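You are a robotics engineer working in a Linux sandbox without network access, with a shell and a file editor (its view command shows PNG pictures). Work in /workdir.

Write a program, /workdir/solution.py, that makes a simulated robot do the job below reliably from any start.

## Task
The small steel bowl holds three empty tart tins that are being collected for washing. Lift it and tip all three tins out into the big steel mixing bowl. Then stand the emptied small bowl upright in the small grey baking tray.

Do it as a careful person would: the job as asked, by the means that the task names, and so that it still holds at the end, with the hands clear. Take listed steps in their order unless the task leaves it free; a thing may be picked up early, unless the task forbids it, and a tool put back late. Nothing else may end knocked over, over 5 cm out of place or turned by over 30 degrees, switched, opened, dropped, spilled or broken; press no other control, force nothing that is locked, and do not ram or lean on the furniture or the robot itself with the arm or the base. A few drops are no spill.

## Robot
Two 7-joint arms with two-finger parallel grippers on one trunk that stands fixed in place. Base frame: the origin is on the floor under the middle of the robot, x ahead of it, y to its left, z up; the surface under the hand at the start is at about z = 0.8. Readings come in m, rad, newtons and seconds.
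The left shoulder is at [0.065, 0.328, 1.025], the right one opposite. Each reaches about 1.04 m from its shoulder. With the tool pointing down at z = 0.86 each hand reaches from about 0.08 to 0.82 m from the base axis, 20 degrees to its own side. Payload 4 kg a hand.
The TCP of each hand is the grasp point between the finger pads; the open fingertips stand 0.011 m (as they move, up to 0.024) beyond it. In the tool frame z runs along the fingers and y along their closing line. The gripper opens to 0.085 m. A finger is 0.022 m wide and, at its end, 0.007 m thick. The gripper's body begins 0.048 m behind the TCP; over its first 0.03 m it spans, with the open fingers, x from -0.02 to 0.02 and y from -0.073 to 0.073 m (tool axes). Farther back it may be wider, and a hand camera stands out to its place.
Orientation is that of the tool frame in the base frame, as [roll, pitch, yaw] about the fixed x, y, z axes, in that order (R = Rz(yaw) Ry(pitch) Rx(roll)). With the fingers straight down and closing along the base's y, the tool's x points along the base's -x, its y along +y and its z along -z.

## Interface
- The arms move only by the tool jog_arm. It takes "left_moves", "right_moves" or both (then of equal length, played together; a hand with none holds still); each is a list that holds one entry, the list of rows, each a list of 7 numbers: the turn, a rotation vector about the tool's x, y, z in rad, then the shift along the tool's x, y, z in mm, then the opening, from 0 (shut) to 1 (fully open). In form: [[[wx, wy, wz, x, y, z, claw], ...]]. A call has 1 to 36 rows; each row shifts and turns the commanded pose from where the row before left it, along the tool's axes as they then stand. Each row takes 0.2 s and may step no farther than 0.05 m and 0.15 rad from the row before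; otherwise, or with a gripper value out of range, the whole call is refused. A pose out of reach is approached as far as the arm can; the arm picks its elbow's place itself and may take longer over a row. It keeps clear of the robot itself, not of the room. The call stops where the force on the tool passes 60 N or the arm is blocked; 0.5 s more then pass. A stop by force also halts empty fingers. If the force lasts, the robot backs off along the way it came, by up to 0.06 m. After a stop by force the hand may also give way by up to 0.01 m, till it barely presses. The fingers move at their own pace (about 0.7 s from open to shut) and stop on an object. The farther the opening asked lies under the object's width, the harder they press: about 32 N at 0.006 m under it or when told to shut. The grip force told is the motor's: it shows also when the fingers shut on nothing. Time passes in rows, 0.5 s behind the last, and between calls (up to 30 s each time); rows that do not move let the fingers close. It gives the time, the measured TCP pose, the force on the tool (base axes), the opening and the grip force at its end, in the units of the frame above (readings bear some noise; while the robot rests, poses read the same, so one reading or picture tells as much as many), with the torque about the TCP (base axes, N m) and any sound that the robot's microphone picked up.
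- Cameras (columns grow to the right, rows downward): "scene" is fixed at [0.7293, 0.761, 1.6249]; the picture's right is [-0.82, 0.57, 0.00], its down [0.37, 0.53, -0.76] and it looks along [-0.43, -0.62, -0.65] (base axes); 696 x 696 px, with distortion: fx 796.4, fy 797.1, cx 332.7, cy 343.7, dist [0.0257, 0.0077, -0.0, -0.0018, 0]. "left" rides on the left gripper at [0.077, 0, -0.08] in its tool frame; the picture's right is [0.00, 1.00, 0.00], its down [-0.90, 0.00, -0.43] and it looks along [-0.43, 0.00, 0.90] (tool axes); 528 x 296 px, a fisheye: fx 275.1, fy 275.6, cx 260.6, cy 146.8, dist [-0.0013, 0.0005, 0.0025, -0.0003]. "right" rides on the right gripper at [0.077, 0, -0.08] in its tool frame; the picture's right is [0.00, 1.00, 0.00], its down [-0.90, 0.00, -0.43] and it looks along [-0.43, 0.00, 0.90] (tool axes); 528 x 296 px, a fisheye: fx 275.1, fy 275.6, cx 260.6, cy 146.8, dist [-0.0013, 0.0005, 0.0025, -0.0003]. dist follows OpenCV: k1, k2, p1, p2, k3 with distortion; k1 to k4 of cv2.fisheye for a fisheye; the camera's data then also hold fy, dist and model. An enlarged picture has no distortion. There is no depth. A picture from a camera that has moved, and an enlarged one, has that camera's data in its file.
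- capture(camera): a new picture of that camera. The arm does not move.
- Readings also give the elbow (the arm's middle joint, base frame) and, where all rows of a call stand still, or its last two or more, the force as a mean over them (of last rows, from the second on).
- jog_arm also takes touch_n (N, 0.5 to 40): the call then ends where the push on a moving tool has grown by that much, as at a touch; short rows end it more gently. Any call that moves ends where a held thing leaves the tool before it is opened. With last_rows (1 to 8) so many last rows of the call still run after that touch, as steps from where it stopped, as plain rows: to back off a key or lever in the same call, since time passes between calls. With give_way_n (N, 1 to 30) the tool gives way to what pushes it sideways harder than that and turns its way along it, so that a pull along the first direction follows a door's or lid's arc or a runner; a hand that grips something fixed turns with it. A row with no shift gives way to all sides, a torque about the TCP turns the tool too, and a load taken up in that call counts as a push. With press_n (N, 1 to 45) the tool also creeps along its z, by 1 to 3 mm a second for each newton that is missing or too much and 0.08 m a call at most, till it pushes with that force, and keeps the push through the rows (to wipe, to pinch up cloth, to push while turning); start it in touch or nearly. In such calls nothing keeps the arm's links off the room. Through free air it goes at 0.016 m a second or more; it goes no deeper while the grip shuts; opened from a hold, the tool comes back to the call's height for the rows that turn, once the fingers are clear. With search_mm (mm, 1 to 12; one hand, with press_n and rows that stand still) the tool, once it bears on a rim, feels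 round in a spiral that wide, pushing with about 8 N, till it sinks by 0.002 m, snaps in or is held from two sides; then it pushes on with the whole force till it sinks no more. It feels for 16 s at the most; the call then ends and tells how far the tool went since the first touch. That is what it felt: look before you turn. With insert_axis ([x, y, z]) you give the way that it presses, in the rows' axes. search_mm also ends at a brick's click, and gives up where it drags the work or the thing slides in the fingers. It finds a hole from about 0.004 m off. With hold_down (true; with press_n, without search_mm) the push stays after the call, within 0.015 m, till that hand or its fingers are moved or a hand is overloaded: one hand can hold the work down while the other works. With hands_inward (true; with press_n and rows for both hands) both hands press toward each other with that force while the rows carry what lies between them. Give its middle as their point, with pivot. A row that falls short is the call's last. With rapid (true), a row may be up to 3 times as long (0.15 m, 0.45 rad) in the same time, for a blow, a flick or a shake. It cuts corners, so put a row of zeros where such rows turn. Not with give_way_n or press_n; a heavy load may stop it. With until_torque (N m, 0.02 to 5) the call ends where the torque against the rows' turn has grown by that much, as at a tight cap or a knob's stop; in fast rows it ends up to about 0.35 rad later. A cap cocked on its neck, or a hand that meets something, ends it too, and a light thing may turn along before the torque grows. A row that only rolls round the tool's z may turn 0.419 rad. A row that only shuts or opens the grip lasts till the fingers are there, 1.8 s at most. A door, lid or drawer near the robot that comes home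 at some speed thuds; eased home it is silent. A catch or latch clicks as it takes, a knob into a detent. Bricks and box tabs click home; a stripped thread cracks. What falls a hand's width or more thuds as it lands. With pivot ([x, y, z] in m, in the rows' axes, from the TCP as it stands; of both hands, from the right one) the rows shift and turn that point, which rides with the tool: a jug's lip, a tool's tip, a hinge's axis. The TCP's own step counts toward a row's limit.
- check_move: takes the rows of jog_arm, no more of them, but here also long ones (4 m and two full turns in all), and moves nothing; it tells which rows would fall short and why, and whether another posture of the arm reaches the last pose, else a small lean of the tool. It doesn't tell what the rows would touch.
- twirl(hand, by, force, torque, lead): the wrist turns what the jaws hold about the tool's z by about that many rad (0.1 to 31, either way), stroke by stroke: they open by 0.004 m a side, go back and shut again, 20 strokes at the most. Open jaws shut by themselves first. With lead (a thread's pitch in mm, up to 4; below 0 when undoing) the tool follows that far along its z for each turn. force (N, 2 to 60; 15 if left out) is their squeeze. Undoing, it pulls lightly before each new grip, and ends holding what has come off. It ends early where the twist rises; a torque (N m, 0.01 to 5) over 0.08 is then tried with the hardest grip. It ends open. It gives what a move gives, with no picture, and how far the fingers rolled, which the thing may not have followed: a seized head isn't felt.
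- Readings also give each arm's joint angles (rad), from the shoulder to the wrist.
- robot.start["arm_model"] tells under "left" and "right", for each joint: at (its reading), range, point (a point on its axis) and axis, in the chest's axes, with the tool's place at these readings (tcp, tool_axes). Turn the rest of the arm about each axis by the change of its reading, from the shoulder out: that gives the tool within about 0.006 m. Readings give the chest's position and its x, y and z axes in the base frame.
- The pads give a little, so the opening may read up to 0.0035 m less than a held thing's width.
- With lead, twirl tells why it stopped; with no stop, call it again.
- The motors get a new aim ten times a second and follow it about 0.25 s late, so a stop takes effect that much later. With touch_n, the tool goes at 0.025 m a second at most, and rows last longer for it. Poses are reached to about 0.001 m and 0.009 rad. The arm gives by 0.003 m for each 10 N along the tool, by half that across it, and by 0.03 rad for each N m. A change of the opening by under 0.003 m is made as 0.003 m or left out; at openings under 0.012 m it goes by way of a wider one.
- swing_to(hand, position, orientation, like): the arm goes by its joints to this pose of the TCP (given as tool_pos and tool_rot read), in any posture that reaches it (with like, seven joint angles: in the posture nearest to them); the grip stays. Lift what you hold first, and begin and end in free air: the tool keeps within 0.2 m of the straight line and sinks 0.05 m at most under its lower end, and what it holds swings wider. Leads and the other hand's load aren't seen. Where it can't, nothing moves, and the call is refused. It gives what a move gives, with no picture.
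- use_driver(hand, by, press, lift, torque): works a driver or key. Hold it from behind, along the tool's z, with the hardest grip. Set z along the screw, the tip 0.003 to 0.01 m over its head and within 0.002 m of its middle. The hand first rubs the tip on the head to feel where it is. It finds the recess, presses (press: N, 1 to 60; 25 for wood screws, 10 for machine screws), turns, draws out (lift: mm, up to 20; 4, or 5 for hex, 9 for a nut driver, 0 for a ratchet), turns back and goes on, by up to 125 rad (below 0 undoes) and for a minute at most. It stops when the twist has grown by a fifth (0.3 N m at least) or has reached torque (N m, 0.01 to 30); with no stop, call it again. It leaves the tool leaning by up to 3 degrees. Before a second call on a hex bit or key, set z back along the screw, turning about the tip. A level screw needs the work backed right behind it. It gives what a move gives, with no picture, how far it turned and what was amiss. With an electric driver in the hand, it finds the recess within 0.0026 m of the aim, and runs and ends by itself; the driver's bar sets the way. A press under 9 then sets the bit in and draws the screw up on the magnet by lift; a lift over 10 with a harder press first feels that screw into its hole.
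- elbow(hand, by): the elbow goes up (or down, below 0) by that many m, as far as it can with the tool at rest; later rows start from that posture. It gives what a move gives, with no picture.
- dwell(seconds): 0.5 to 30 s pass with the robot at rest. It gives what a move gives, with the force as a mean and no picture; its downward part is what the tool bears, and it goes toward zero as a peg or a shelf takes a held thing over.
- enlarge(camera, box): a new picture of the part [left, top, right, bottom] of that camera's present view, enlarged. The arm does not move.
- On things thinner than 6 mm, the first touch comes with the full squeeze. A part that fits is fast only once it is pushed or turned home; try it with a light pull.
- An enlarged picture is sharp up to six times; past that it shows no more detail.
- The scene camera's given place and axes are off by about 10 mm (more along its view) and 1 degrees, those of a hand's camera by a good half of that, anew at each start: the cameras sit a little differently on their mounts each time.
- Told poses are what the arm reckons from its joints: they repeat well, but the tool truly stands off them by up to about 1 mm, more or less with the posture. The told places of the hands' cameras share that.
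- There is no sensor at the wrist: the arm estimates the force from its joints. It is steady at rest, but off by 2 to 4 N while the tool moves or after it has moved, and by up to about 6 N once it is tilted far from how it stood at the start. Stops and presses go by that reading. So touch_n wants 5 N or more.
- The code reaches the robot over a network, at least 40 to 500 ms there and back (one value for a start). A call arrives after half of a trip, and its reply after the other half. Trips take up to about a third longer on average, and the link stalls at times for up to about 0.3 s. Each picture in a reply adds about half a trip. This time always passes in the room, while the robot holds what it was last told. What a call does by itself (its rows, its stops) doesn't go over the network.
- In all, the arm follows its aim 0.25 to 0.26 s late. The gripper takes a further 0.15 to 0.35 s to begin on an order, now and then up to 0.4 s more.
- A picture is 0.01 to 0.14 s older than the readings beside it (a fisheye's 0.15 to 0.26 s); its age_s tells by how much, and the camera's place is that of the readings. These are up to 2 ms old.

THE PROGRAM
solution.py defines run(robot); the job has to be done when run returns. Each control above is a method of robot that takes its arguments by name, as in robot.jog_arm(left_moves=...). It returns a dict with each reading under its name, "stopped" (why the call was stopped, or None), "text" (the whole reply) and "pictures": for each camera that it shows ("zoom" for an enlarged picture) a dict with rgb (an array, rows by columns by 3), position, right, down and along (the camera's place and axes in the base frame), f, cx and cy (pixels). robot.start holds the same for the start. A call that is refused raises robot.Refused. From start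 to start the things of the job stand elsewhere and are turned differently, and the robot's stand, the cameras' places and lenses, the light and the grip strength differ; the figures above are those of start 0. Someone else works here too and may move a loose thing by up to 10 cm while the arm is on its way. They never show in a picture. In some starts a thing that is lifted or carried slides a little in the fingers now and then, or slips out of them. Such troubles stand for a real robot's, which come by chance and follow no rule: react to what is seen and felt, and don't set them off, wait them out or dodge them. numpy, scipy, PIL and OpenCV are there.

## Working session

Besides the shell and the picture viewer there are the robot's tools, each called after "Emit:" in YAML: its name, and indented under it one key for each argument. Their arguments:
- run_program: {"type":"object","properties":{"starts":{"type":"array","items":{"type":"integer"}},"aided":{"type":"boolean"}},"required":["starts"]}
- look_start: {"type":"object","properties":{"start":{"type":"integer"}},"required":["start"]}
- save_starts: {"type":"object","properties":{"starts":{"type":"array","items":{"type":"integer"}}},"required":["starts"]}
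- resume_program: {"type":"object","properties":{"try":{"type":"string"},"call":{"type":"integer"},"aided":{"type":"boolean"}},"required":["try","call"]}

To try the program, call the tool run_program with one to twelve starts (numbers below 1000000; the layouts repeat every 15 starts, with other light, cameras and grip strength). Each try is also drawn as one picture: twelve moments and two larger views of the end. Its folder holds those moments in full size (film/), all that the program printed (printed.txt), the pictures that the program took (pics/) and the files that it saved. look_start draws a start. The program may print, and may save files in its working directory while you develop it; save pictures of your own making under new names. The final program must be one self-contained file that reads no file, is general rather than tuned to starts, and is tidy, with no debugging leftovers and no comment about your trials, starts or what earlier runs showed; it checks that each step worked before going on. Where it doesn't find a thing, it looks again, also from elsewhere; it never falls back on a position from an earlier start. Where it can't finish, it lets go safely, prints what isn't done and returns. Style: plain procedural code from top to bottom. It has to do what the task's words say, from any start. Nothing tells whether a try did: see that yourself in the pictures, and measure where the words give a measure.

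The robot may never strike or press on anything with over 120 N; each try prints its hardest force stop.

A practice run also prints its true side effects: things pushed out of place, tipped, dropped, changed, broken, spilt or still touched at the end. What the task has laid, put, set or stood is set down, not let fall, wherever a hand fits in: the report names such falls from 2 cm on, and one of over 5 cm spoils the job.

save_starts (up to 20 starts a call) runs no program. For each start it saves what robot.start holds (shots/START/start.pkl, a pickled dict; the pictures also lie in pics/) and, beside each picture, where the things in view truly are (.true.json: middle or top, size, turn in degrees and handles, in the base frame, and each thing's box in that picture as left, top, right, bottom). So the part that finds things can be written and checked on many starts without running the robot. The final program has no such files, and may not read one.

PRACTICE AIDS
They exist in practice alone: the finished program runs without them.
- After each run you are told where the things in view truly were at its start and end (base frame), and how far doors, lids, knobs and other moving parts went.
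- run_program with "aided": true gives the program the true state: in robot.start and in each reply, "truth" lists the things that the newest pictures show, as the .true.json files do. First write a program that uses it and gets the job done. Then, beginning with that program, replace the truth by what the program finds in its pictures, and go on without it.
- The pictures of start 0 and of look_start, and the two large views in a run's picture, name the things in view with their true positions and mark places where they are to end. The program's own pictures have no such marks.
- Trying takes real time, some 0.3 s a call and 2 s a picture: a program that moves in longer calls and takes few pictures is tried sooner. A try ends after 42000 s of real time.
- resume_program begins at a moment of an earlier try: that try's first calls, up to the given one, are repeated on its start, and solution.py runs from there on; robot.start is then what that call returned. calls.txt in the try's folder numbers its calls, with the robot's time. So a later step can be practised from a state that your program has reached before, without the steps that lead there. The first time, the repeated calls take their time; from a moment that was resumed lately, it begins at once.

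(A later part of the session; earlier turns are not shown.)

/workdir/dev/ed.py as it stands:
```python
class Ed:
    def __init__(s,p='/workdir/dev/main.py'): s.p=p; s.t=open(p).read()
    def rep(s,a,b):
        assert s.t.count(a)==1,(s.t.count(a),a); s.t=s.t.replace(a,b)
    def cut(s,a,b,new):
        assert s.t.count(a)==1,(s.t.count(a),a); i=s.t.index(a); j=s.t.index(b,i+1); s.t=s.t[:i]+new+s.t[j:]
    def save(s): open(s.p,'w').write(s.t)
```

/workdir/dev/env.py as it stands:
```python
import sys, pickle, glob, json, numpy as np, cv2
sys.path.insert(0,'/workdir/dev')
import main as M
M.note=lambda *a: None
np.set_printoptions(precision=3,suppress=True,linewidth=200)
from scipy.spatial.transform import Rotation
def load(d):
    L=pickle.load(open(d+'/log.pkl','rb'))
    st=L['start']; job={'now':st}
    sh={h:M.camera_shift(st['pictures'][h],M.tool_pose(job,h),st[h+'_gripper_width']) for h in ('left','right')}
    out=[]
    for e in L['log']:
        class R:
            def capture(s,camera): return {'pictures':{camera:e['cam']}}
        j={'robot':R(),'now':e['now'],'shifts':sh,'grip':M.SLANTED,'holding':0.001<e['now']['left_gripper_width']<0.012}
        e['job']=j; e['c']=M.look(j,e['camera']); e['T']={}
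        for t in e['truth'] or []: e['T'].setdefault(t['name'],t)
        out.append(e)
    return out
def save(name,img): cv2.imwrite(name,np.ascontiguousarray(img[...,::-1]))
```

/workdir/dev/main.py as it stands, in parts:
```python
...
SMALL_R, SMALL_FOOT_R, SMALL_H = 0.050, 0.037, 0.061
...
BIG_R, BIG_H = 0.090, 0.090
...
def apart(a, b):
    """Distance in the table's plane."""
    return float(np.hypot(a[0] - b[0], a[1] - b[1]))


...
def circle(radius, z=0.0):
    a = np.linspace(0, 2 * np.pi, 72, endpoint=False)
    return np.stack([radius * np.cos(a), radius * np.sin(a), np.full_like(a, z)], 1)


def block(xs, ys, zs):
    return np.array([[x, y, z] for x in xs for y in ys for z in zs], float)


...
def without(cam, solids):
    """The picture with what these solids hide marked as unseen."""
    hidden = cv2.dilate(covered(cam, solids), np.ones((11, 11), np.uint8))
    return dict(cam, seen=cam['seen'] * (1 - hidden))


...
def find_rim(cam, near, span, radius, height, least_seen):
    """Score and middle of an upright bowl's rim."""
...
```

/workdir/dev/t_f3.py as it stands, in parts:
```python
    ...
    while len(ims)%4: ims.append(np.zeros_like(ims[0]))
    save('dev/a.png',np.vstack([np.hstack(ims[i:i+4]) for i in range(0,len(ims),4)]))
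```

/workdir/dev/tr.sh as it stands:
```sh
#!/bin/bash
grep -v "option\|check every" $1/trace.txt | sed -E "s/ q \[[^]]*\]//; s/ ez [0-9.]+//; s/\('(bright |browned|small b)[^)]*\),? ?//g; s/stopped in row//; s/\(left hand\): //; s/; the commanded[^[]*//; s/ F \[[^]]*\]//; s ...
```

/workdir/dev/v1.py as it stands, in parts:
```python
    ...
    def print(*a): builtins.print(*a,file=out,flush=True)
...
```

View /workdir/runs/015_start161/film.png

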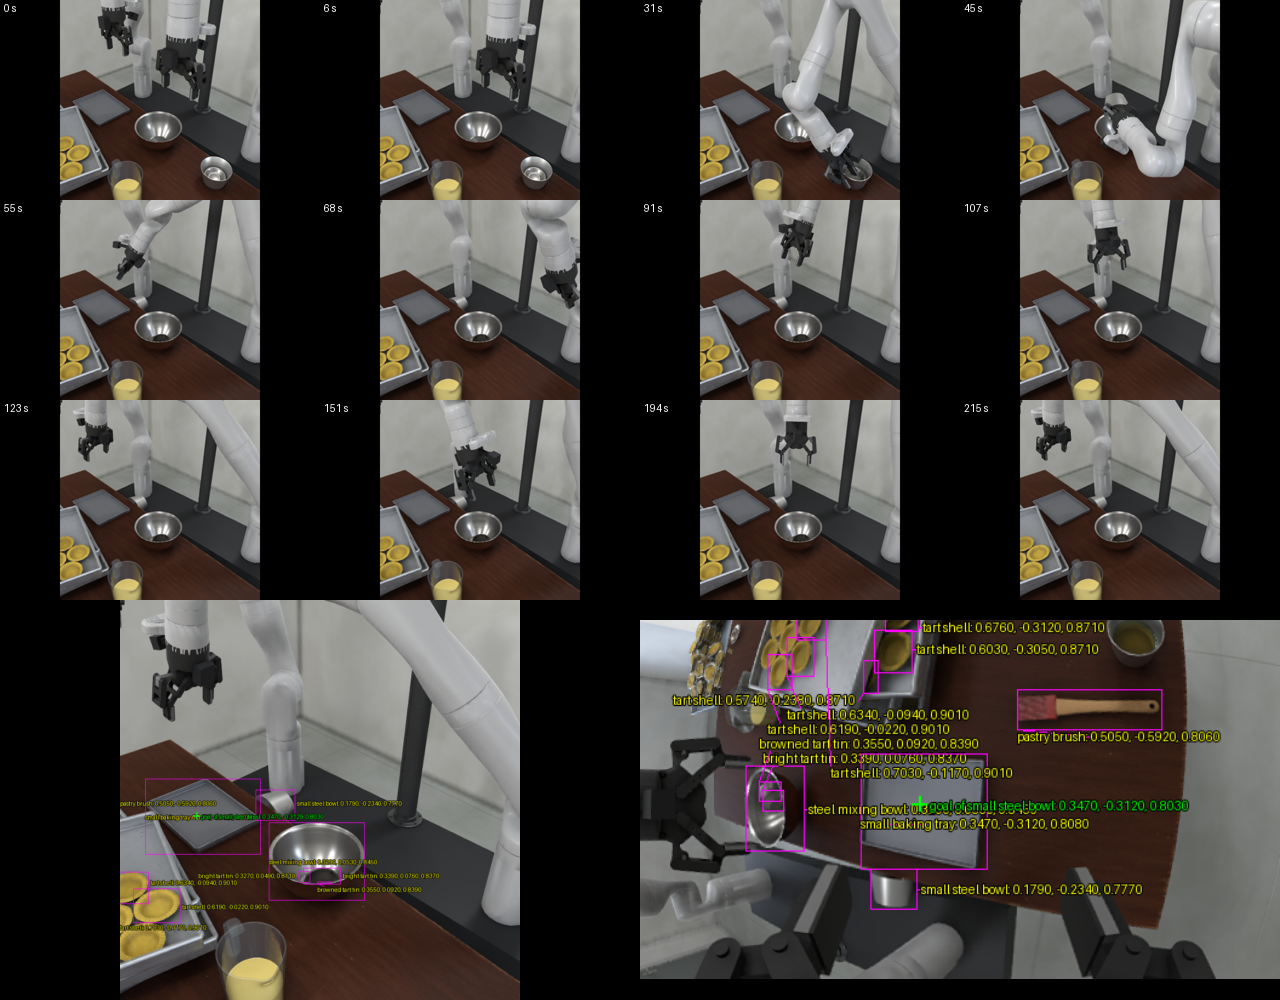

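```bash
cd /workdir && for s in 151 154; do dev/tr.sh runs/015_start$s | sed -n '/^5[5-9] /,$p' | grep -v " c left\| c scene\| c right\|rim 0.05\|fallen 0.[0-4]" | head -18 | cut -c1-150; echo; done; for s in 152 153 155 157 158; do echo $s; dev/tr.sh runs/015_start$s | sed -n '/fallen 0.[789]/,$p' | grep " j " | head -14 | cut -c1-150; done
```

```text
    rim 0.09 0.958 [0.395 0.055 0.882]
56 j 8 t 137.3 p [0.3961, 0.0575, 1.01] w 0.0583 22.1  [([0.39, 0.05, 0.972], 104)]
57 j 2 t 138.5 p [0.3959, 0.0574, 1.0098] w 0.0583 22.3  [([0.39, 0.05, 0.972], 104)]
58 j 8 t 140.9 p [0.365, 0.0118, 0.9734] w 0.0583 21.6  [([0.372, 0.024, 0.937], 69)]
60 j 24 t 146.9 p [0.4394, -0.2098, 0.9936] w 0.0583 22.8  [([0.449, -0.241, 0.972], 34)]
    tray 0.932 [ 0.438 -0.214  0.816  1.676]
62 j 4 t 149.5 p [0.4363, -0.2122, 0.9258] w 0.0583 22.1  [([0.447, -0.243, 0.904], 33)]
63 j 15 t 153.5 p [0.437, -0.2116, 0.8651] w 0.0484 1.7  [([0.449, -0.249, 0.856], 14)]
64 dwell left t 156.3 p [0.4375, -0.2115, 0.8647] w 0.004 19.3  [([0.456, -0.273, 0.861], 35)]
65 j 7 t 158.5 p [0.4368, -0.2109, 1.0502] w 0.004 19.2  [([0.455, -0.272, 1.046], 35)]
    refused it found no way there; nothing moved
    refused it found no way there; nothing moved
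    refused it found no way there; nothing moved
    refused it found no way there; nothing moved
    refused it found no way there; nothing moved
    refused it found no way there; nothing moved
    refused it found no way there; nothing moved
    refused it found no way there; nothing moved

56 j 24 t 130.9 p [0.36, -0.261, 0.9923] w 0.0592 27.9  [([0.364, -0.292, 0.97], 36)]
    tray 0.823 [ 0.362 -0.274  0.816  1.676]
58 j 4 t 133.3 p [0.3623, -0.272, 0.926] w 0.0592 28.2  [([0.367, -0.304, 0.904], 35)]
59 j 16 t 138.0 p [0.3622, -0.2719, 0.8657] w 0.0036 30.7 STOP  16 the held thing left the tool[([0.371, -0.337, 0.861], 36)]
60 dwell left t 140.8 p [0.3623, -0.2719, 0.8656] w 0.0036 30.7  [([0.371, -0.337, 0.861], 36)]
61 j 7 t 142.9 p [0.3623, -0.2715, 1.0503] w 0.0036 30.6  [([0.371, -0.337, 1.046], 36)]
    refused it found no way there; nothing moved
    refused it found no way there; nothing moved
    refused it found no way there; nothing moved
    refused it found no way there; nothing moved
    refused it found no way there; nothing moved
    refused it found no way there; nothing moved
    refused it found no way there; nothing moved
    refused it found no way there; nothing moved
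    refused it found no way there; nothing moved
    refused it found no way there; nothing moved
    refused it found no way there; nothing moved
    refused it found no way there; nothing moved

152
32 j 4 t 80.9 p [0.3976, -0.0225, 1.0316] w 0.0256 0.0  [([0.356, -0.04, 0.834], 0)]
33 j 17 t 88.2 p [0.3976, -0.0219, 0.8709] w 0.0256 0.1  [([0.356, -0.04, 0.834], 0)]
34 j 4 t 90.5 p [0.3969, -0.0236, 0.874] w 0.0077 32.0  [([0.355, -0.039, 0.835], 2)]
35 j 7 t 92.7 p [0.3966, -0.0215, 1.005] w 0.0051 29.6  [([0.361, -0.035, 0.958], 14)]
36 j 1 t 93.8 p [0.3973, -0.0235, 1.0265] w 0.0051 29.2  [([0.361, -0.037, 0.98], 13)]
38 j 36 t 102.8 p [0.3038, 0.1231, 1.0036] w 0.0048 29.4  [([0.341, 0.154, 0.965], 2)]
39 j 16 t 106.9 p [0.3687, 0.2011, 0.9965] w 0.0048 29.7  [([0.339, 0.238, 0.958], 2)]
40 j 4 t 108.5 p [0.3668, 0.2, 0.9164] w 0.0048 29.5  [([0.337, 0.238, 0.878], 2)]
41 j 15 t 112.3 p [0.3662, 0.1998, 0.868] w 0.0048 29.2 STOP  15 the force on the tool changed by as much as was asked[([0.337, 0.238, 0.831], 1)]
42 j 4 t 114.3 p [0.3662, 0.1997, 0.8681] w 0.0259 0.1  [([0.336, 0.238, 0.83], 0)]
43 j 7 t 116.5 p [0.3753, 0.1887, 0.9365] w 0.0259 0.0  [([0.336, 0.238, 0.83], 0)]
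44 j 4 t 118.7 p [0.375, 0.1895, 1.0501] w 0.0848 0.0  [([0.336, 0.238, 0.83], 0)]
50 j 7 t 128.3 p [0.3921, 0.1839, 0.9224] w 0.0432 0.1  [([0.336, 0.238, 0.83], 0)]
52 j 8 t 132.7 p [0.3847, 0.2246, 0.8635] w 0.0432 0.1  [([0.336, 0.238, 0.83], 0)]
153
41 j 4 t 92.5 p [0.3808, 0.172, 1.0357] w 0.0848 0.0  [([0.369, 0.131, 0.845], 77)]
42 j 17 t 99.6 p [0.372, 0.1364, 0.8792] w 0.0848 0.1  [([0.369, 0.131, 0.845], 77)]
43 j 4 t 101.5 p [0.3722, 0.1368, 0.8793] w 0.0608 26.3  [([0.368, 0.129, 0.845], 77)]
44 j 8 t 103.7 p [0.3719, 0.1362, 1.0239] w 0.0611 25.7  [([0.368, 0.128, 0.99], 77)]
46 j 28 t 110.4 p [0.3461, 0.0737, 0.9737] w 0.0611 26.1  [([0.35, 0.081, 0.94], 74)]
48 j 8 t 112.8 p [0.3713, 0.1226, 1.009] w 0.0611 25.8  [([0.363, 0.113, 0.976], 110)]
49 j 2 t 113.8 p [0.3711, 0.1226, 1.009] w 0.0611 25.9  [([0.363, 0.113, 0.976], 109)]
50 j 8 t 116.0 p [0.339, 0.0772, 0.9748] w 0.0611 25.6  [([0.343, 0.085, 0.942], 75)]
53 j 28 t 122.5 p [0.4238, -0.2538, 0.9904] w 0.0608 25.5  [([0.418, -0.281, 0.967], 40)]
56 j 3 t 124.5 p [0.4216, -0.2671, 0.9946] w 0.0608 26.1  [([0.424, -0.294, 0.971], 40)]
58 j 4 t 126.7 p [0.4202, -0.2659, 0.925] w 0.0608 25.8  [([0.423, -0.292, 0.902], 40)]
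59 j 15 t 130.5 p [0.4196, -0.266, 0.8723] w 0.0611 25.3 STOP  15 the force on the tool changed by as much as was asked[([0.422, -0.293, 0.85], 39)]
60 j 4 t 132.3 p [0.4196, -0.266, 0.8723] w 0.0851 0.1  [([0.421, -0.284, 0.848], 30)]
61 j 7 t 134.2 p [0.4092, -0.2136, 0.918] w 0.0851 0.1  [([0.419, -0.274, 0.834], 0)]
155
38 j 4 t 83.9 p [0.386, 0.0636, 1.0589] w 0.0259 0.1  [([0.394, 0.049, 0.849], 19)]
39 j 17 t 91.1 p [0.3783, 0.0808, 0.9004] w 0.0259 0.0  [([0.394, 0.049, 0.849], 19)]
40 j 4 t 93.2 p [0.3785, 0.0805, 0.9008] w 0.005 22.5  [([0.394, 0.049, 0.849], 19)]
41 j 6 t 95.1 p [0.3777, 0.0798, 1.0122] w 0.005 21.9  [([0.392, 0.049, 0.96], 20)]
42 j 1 t 96.0 p [0.3784, 0.0803, 1.0318] w 0.005 21.6  [([0.393, 0.049, 0.98], 20)]
44 j 28 t 102.5 p [0.4284, 0.2506, 0.9967] w 0.0047 21.3  [([0.422, 0.299, 0.957], 3)]
45 j 4 t 104.0 p [0.4278, 0.252, 0.9161] w 0.0047 21.5  [([0.422, 0.3, 0.876], 3)]
46 j 15 t 107.5 p [0.4286, 0.2509, 0.8702] w 0.0047 21.6 STOP  14 the force on the tool changed by as much as was asked[([0.421, 0.299, 0.831], 1)]
47 j 4 t 109.5 p [0.4286, 0.2509, 0.8702] w 0.0259 0.1  [([0.421, 0.299, 0.83], 0)]
48 j 7 t 111.7 p [0.4307, 0.2362, 0.9393] w 0.0259 0.1  [([0.421, 0.299, 0.83], 0)]
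49 j 4 t 113.3 p [0.4313, 0.2365, 1.0502] w 0.0853 0.3  [([0.421, 0.299, 0.83], 0)]
55 j 9 t 121.7 p [0.4491, 0.2287, 0.9227] w 0.0432 0.0  [([0.421, 0.299, 0.83], 0)]
57 j 8 t 125.8 p [0.4593, 0.267, 0.8636] w 0.0432 0.0  [([0.421, 0.299, 0.83], 0)]
59 j 4 t 128.5 p [0.4592, 0.267, 0.864] w 0.005 22.1  [([0.424, 0.299, 0.831], 0)]
157
38 j 4 t 90.8 p [0.3707, -0.0117, 1.0538] w 0.0255 0.1  [([0.324, -0.031, 0.861], 0)]
39 j 17 t 98.0 p [0.3707, -0.0112, 0.8935] w 0.0255 0.1  [([0.324, -0.031, 0.861], 0)]
40 j 4 t 100.5 p [0.3702, -0.0125, 0.8987] w 0.0057 39.7  [([0.329, -0.027, 0.862], 4)]
41 j 6 t 102.5 p [0.3695, -0.0107, 1.0028] w 0.0036 37.9  [([0.333, -0.023, 0.959], 14)]
42 j 1 t 103.5 p [0.37, -0.0116, 1.0272] w 0.0036 37.5  [([0.333, -0.024, 0.983], 13)]
44 j 36 t 112.3 p [0.2569, 0.1755, 1.0032] w 0.0033 37.5  [([0.297, 0.205, 0.956], 2)]
45 j 24 t 118.0 p [0.3252, 0.351, 0.9955] w 0.0033 37.2  [([0.276, 0.361, 0.948], 2)]
46 j 4 t 119.6 p [0.3236, 0.3514, 0.9164] w 0.0033 37.2  [([0.274, 0.361, 0.869], 2)]
47 j 15 t 122.9 p [0.3231, 0.3512, 0.8762] w 0.0033 37.7 STOP  12 the force on the tool changed by as much as was asked[([0.273, 0.361, 0.831], 0)]
48 j 5 t 124.2 p [0.3231, 0.3511, 0.8761] w 0.0033 37.3 STOP  2 the force on the tool changed by as much as was asked[([0.273, 0.361, 0.831], 1)]
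49 j 4 t 126.1 p [0.3231, 0.3512, 0.8761] w 0.0261 0.2  [([0.274, 0.361, 0.83], 0)]
50 j 7 t 128.3 p [0.3375, 0.348, 0.9446] w 0.0261 0.1  [([0.274, 0.361, 0.83], 0)]
51 j 4 t 130.1 p [0.336, 0.3493, 1.0493] w 0.0852 0.1  [([0.274, 0.361, 0.83], 0)]
57 j 7 t 144.2 p [0.3471, 0.3604, 0.922] w 0.042 0.0  [([0.274, 0.361, 0.83], 0)]
158
39 j 4 t 69.8 p [0.3452, 0.2665, 1.0579] w 0.0251 0.1  [([0.367, 0.258, 0.849], 16)]
40 j 17 t 76.8 p [0.332, 0.2745, 0.8987] w 0.0251 0.1  [([0.367, 0.258, 0.849], 16)]
41 j 4 t 78.8 p [0.3327, 0.2742, 0.9002] w 0.0057 30.2  [([0.364, 0.257, 0.849], 17)]
42 j 6 t 80.5 p [0.3325, 0.2744, 1.0105] w 0.0051 29.7  [([0.363, 0.258, 0.958], 19)]
43 j 1 t 81.3 p [0.3324, 0.2742, 1.0308] w 0.0051 30.1  [([0.363, 0.258, 0.978], 19)]
45 j 36 t 89.5 p [0.2993, 0.3991, 0.9987] w 0.0051 30.4  [([0.251, 0.407, 0.959], 6)]
46 j 4 t 90.8 p [0.2867, 0.436, 0.9968] w 0.0051 30.1  [([0.239, 0.425, 0.957], 6)]
47 j 4 t 92.3 p [0.2862, 0.4356, 0.9163] w 0.0051 30.1  [([0.239, 0.425, 0.876], 6)]
48 j 15 t 95.4 p [0.2867, 0.4355, 0.8732] w 0.0051 29.6 STOP  13 the force on the tool changed by as much as was asked[([0.239, 0.425, 0.834], 5)]
49 j 4 t 97.1 p [0.2868, 0.4355, 0.8732] w 0.0259 0.1  [([0.239, 0.423, 0.83], 0)]
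50 j 7 t 99.1 p [0.3, 0.4376, 0.9424] w 0.0259 0.0  [([0.239, 0.423, 0.83], 0)]
51 j 4 t 100.4 p [0.2997, 0.4367, 1.0505] w 0.0853 0.1  [([0.239, 0.423, 0.83], 0)]
57 j 7 t 112.8 p [0.3108, 0.4432, 0.9223] w 0.0421 0.0  [([0.239, 0.423, 0.83], 0)]
59 j 8 t 116.5 p [0.2731, 0.4578, 0.8642] w 0.0421 0.0  [([0.239, 0.423, 0.83], 0)]
```

```bash
cd /workdir && ls runs/015_start154/film runs/015_start154/pics | head -50; python3 - <<'EOF'
import sys; sys.path.insert(0,'dev')
from env import *
ims=[]
for d,ns in (('154',(51,57,58,59,60,61,62,63,64,65,66,67,68)),('151',(52,55,59,60,61,62,63,64,65,66,67,68,69,70,71,72,73))):
    E=[e for e in load('runs/015_start'+d) if e['n'] in ns and e['camera']=='left'][:3]
    for e in E:
        im=e['c']['rgb'].copy(); cv2.putText(im,f"{d} {e['n']} w={e['now']['left_gripper_width']}",(5,20),0,0.6,(255,255,0),2); ims.append(im)
while len(ims)%3: ims.append(np.zeros_like(ims[0]))
save('dev/a.png',np.vstack([np.hstack(ims[i:i+3]) for i in range(0,len(ims),3)]))
EOF
```

```text
runs/015_start154/film:
00_0s.png
01_7s.png
02_25s.png
03_43s.png
04_51s.png
05_62s.png
06_77s.png
07_92s.png
08_113s.png
09_125s.png
10_141s.png
11_150s.png

runs/015_start154/pics:
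000_left.json
000_left.png
000_right.json
000_right.png
000_scene.json
000_scene.png
003_scene.json
003_scene.png
004_right.json
004_right.png
005_scene.json
005_scene.png
006_right.json
006_right.png
009_left.json
009_left.png
012_left.json
012_left.png
015_left.json
015_left.png
021_left.json
021_left.png
028_scene.json
028_scene.png
029_right.json
029_right.png
033_left.json
033_left.png
035_left.json
035_left.png
038_left.json
038_left.png
040_left.json
040_left.png
043_left.json
```

View /workdir/dev/a.png

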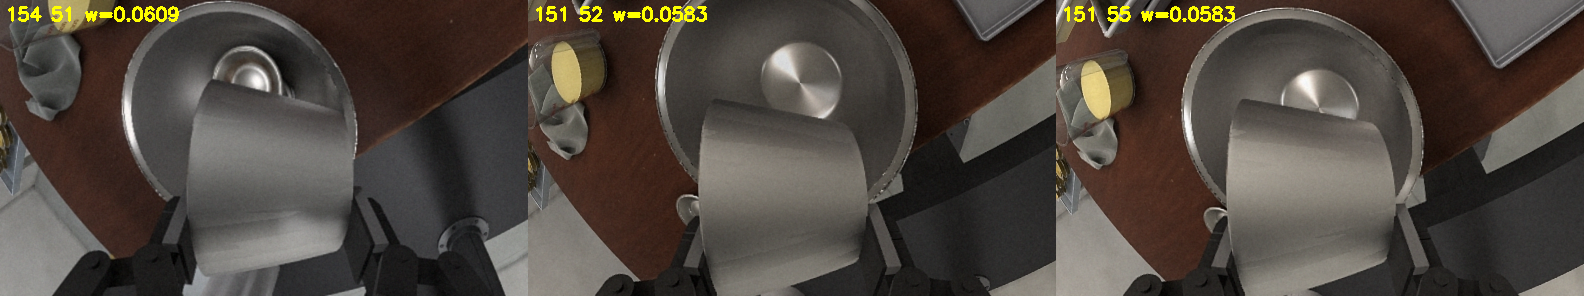

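```bash
cd /workdir && python3 - <<'EOF'
import sys; sys.path.insert(0,'dev')
from env import *
E=load('runs/015_start151')
for e in E:
    if e['n'] in (19,23,39,41,43,52,61): print(e['n'],e['camera'],[(t['name'][:9],t['centre'],t.get('tilt')) for t in e['truth'] if 'tin' in t['name'].split() or 'bowl' in t['name']])
ims=[e['c']['rgb'] for e in E if e['camera']=='left' and 37<e['n']<45][:3]
save('dev/a.png',np.hstack(ims))
EOF
```

```text
19 scene [('small ste', [0.336, 0.204, 0.841], 77), ('steel mix', [0.384, 0.065, 0.845], 0), ('bright ta', [0.338, 0.187, 0.835], 72), ('browned t', [0.331, 0.208, 0.82], 30), ('bright ta', [0.321, 0.253, 0.814], 21)]
23 left [('small ste', [0.336, 0.204, 0.841], 77), ('steel mix', [0.384, 0.065, 0.845], 0), ('bright ta', [0.338, 0.187, 0.835], 72), ('browned t', [0.331, 0.208, 0.82], 30), ('bright ta', [0.321, 0.253, 0.814], 21)]
39 left [('small ste', [0.336, 0.204, 0.841], 77), ('steel mix', [0.384, 0.065, 0.845], 0), ('bright ta', [0.338, 0.187, 0.835], 72), ('browned t', [0.331, 0.208, 0.82], 30), ('bright ta', [0.321, 0.253, 0.814], 21)]
41 left [('small ste', [0.336, 0.204, 0.841], 77), ('steel mix', [0.384, 0.065, 0.845], 0), ('bright ta', [0.338, 0.187, 0.835], 72), ('browned t', [0.331, 0.208, 0.82], 30), ('bright ta', [0.321, 0.253, 0.814], 21)]
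43 left [('small ste', [0.336, 0.204, 0.841], 77), ('steel mix', [0.384, 0.065, 0.845], 0), ('bright ta', [0.338, 0.187, 0.835], 72), ('browned t', [0.331, 0.208, 0.82], 30), ('bright ta', [0.321, 0.253, 0.814], 21)]
52 left [('small ste', [0.356, 0.046, 0.936], 69), ('steel mix', [0.391, 0.05, 0.845], 0), ('bright ta', [0.364, 0.057, 0.914], 1), ('browned t', [0.382, 0.174, 0.807], 0), ('bright ta', [0.322, 0.265, 0.807], 0)]
61 right [('small ste', [0.449, -0.241, 0.972], 34), ('steel mix', [0.391, 0.05, 0.845], 0), ('bright ta', [0.38, 0.047, 0.811], 0), ('browned t', [0.382, 0.174, 0.807], 0), ('bright ta', [0.322, 0.265, 0.807], 0)]
```

View /workdir/dev/a.png

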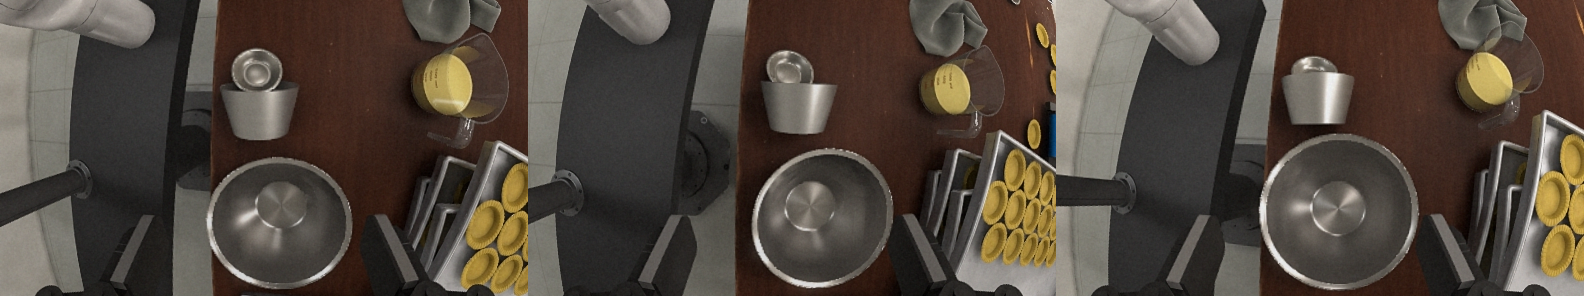

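```bash
cd /workdir && python3 - <<'EOF'
import sys; sys.path.insert(0,'dev')
from ed import Ed
e=Ed()
e.rep("BIG_R, BIG_H = 0.090, 0.090\n","BIG_R, BIG_FOOT_R, BIG_H = 0.090, 0.050, 0.090\nTIN_R, TIN_H = 0.035, 0.014\n")
e.rep("circle(0.05, 0.02 - BIG_H)","circle(BIG_FOOT_R, 0.02 - BIG_H)")
e.rep("MOUTH = circle(","SMALL_SOLID = np.vstack([circle(SMALL_R + 0.002), circle(SMALL_FOOT_R, -SMALL_H)])\nBIG_SOLID = np.vstack([circle(BIG_R), circle(BIG_FOOT_R, -BIG_H)])\nMOUTH = circle(")
e.rep("[np.vstack([circle(SMALL_R + 0.002), circle(SMALL_FOOT_R, -SMALL_H)]) @ axes.T + middle]","[SMALL_SOLID @ axes.T + middle]")
e.rep("def find_tray(",'''def find_tin(cam, near, span):
    return find_rim(cam, near, span, TIN_R, TIN_H, 0.7)


def find_tray(''')
e.save()
EOF
cat > dev/t_tin.py <<'EOF'
import sys,time; sys.path.insert(0,'dev')
from env import *
from multiprocessing import Pool
cv2.setNumThreads(1)
def one(d):
    out=[]; E=load(d); big=None; seen=set()
    for e in E:
        T=e['T']; big=T.get('steel mixing bowl',big)
        if e['camera']!='left' or e['now']['left_gripper_width']<0.08 or e['now']['left_tool_pos'][2]<1.07: continue
        cam=e['c']; key=tuple((cam['position']/0.1).round())
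        if key in seen and '151' not in d: continue
        seen.add(key)
        S=[M.BIG_SOLID+np.array(big['centre'])+[0,0,0.045]]
        s=T.get('small steel bowl')
        if s: S.append(M.block((-.045,.045),(-.045,.045),(-.03,.03))+s['centre'] if s['tilt']>20 else M.SMALL_SOLID+np.array(s['centre'])+[0,0,0.0305])
        sc,p=M.find_tin(M.without(cam,S),cam['position'],0.25)
        tins=[t['centre'] for t in e['truth'] if 'tart tin' in t['name']]
        err=min([M.apart(p,t) for t in tins],default=9)
        out.append((round(sc,2),p[:2].round(3).tolist(),round(err,3),d[5:],e['n']))
    return out
with Pool(2) as P: R=sum(P.map(one,sorted(sum([glob.glob(a) for a in sys.argv[1:]],[]))),[])
print(len(R)); R.sort(reverse=True)
for r in R[:25]: print(r)
print([r for r in R if r[2]<0.02])
EOF
python3 dev/t_tin.py 'runs/015_*' 'runs/012_start14*' 'runs/009_*'
```

```text
156
(0.67, [0.523, -0.187], 0.408, '015_start154', 36)
(0.63, [0.632, 0.318], 0.301, '015_start156', 7)
(0.63, [0.109, 0.336], 0.347, '015_start161', 57)
(0.62, [0.234, 0.135], 0.156, '009_start121', 7)
(0.61, [0.11, 0.335], 0.377, '015_start159', 63)
(0.61, [0.102, 0.288], 0.317, '015_start161', 63)
(0.58, [0.644, 0.103], 0.3, '012_start140', 7)
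(0.58, [0.274, -0.166], 0.204, '012_start140', 90)
(0.56, [0.582, 0.36], 0.308, '015_start153', 27)
(0.56, [0.531, 0.08], 0.261, '015_start154', 26)
(0.55, [0.609, 0.139], 0.272, '012_start143', 37)
(0.55, [0.608, 0.149], 0.265, '012_start143', 41)
(0.55, [0.528, -0.251], 0.36, '012_start146', 33)
(0.55, [0.26, -0.196], 0.226, '015_start156', 148)
(0.55, [0.227, 0.004], 0.124, '012_start141', 35)
(0.55, [0.226, 0.015], 0.163, '015_start156', 54)
(0.55, [0.118, 0.292], 0.309, '015_start161', 39)
(0.54, [0.216, -0.155], 0.203, '012_start141', 33)
(0.54, [0.104, 0.344], 0.159, '012_start143', 7)
(0.53, [0.605, 0.271], 0.354, '012_start146', 61)
(0.53, [0.254, -0.169], 0.202, '015_start156', 58)
(0.53, [0.213, -0.157], 0.224, '015_start156', 52)
(0.53, [0.104, 0.302], 0.222, '015_start151', 41)
(0.52, [0.638, 0.107], 0.256, '012_start140', 54)
(0.52, [0.611, 0.282], 0.319, '015_start161', 35)
[]
```

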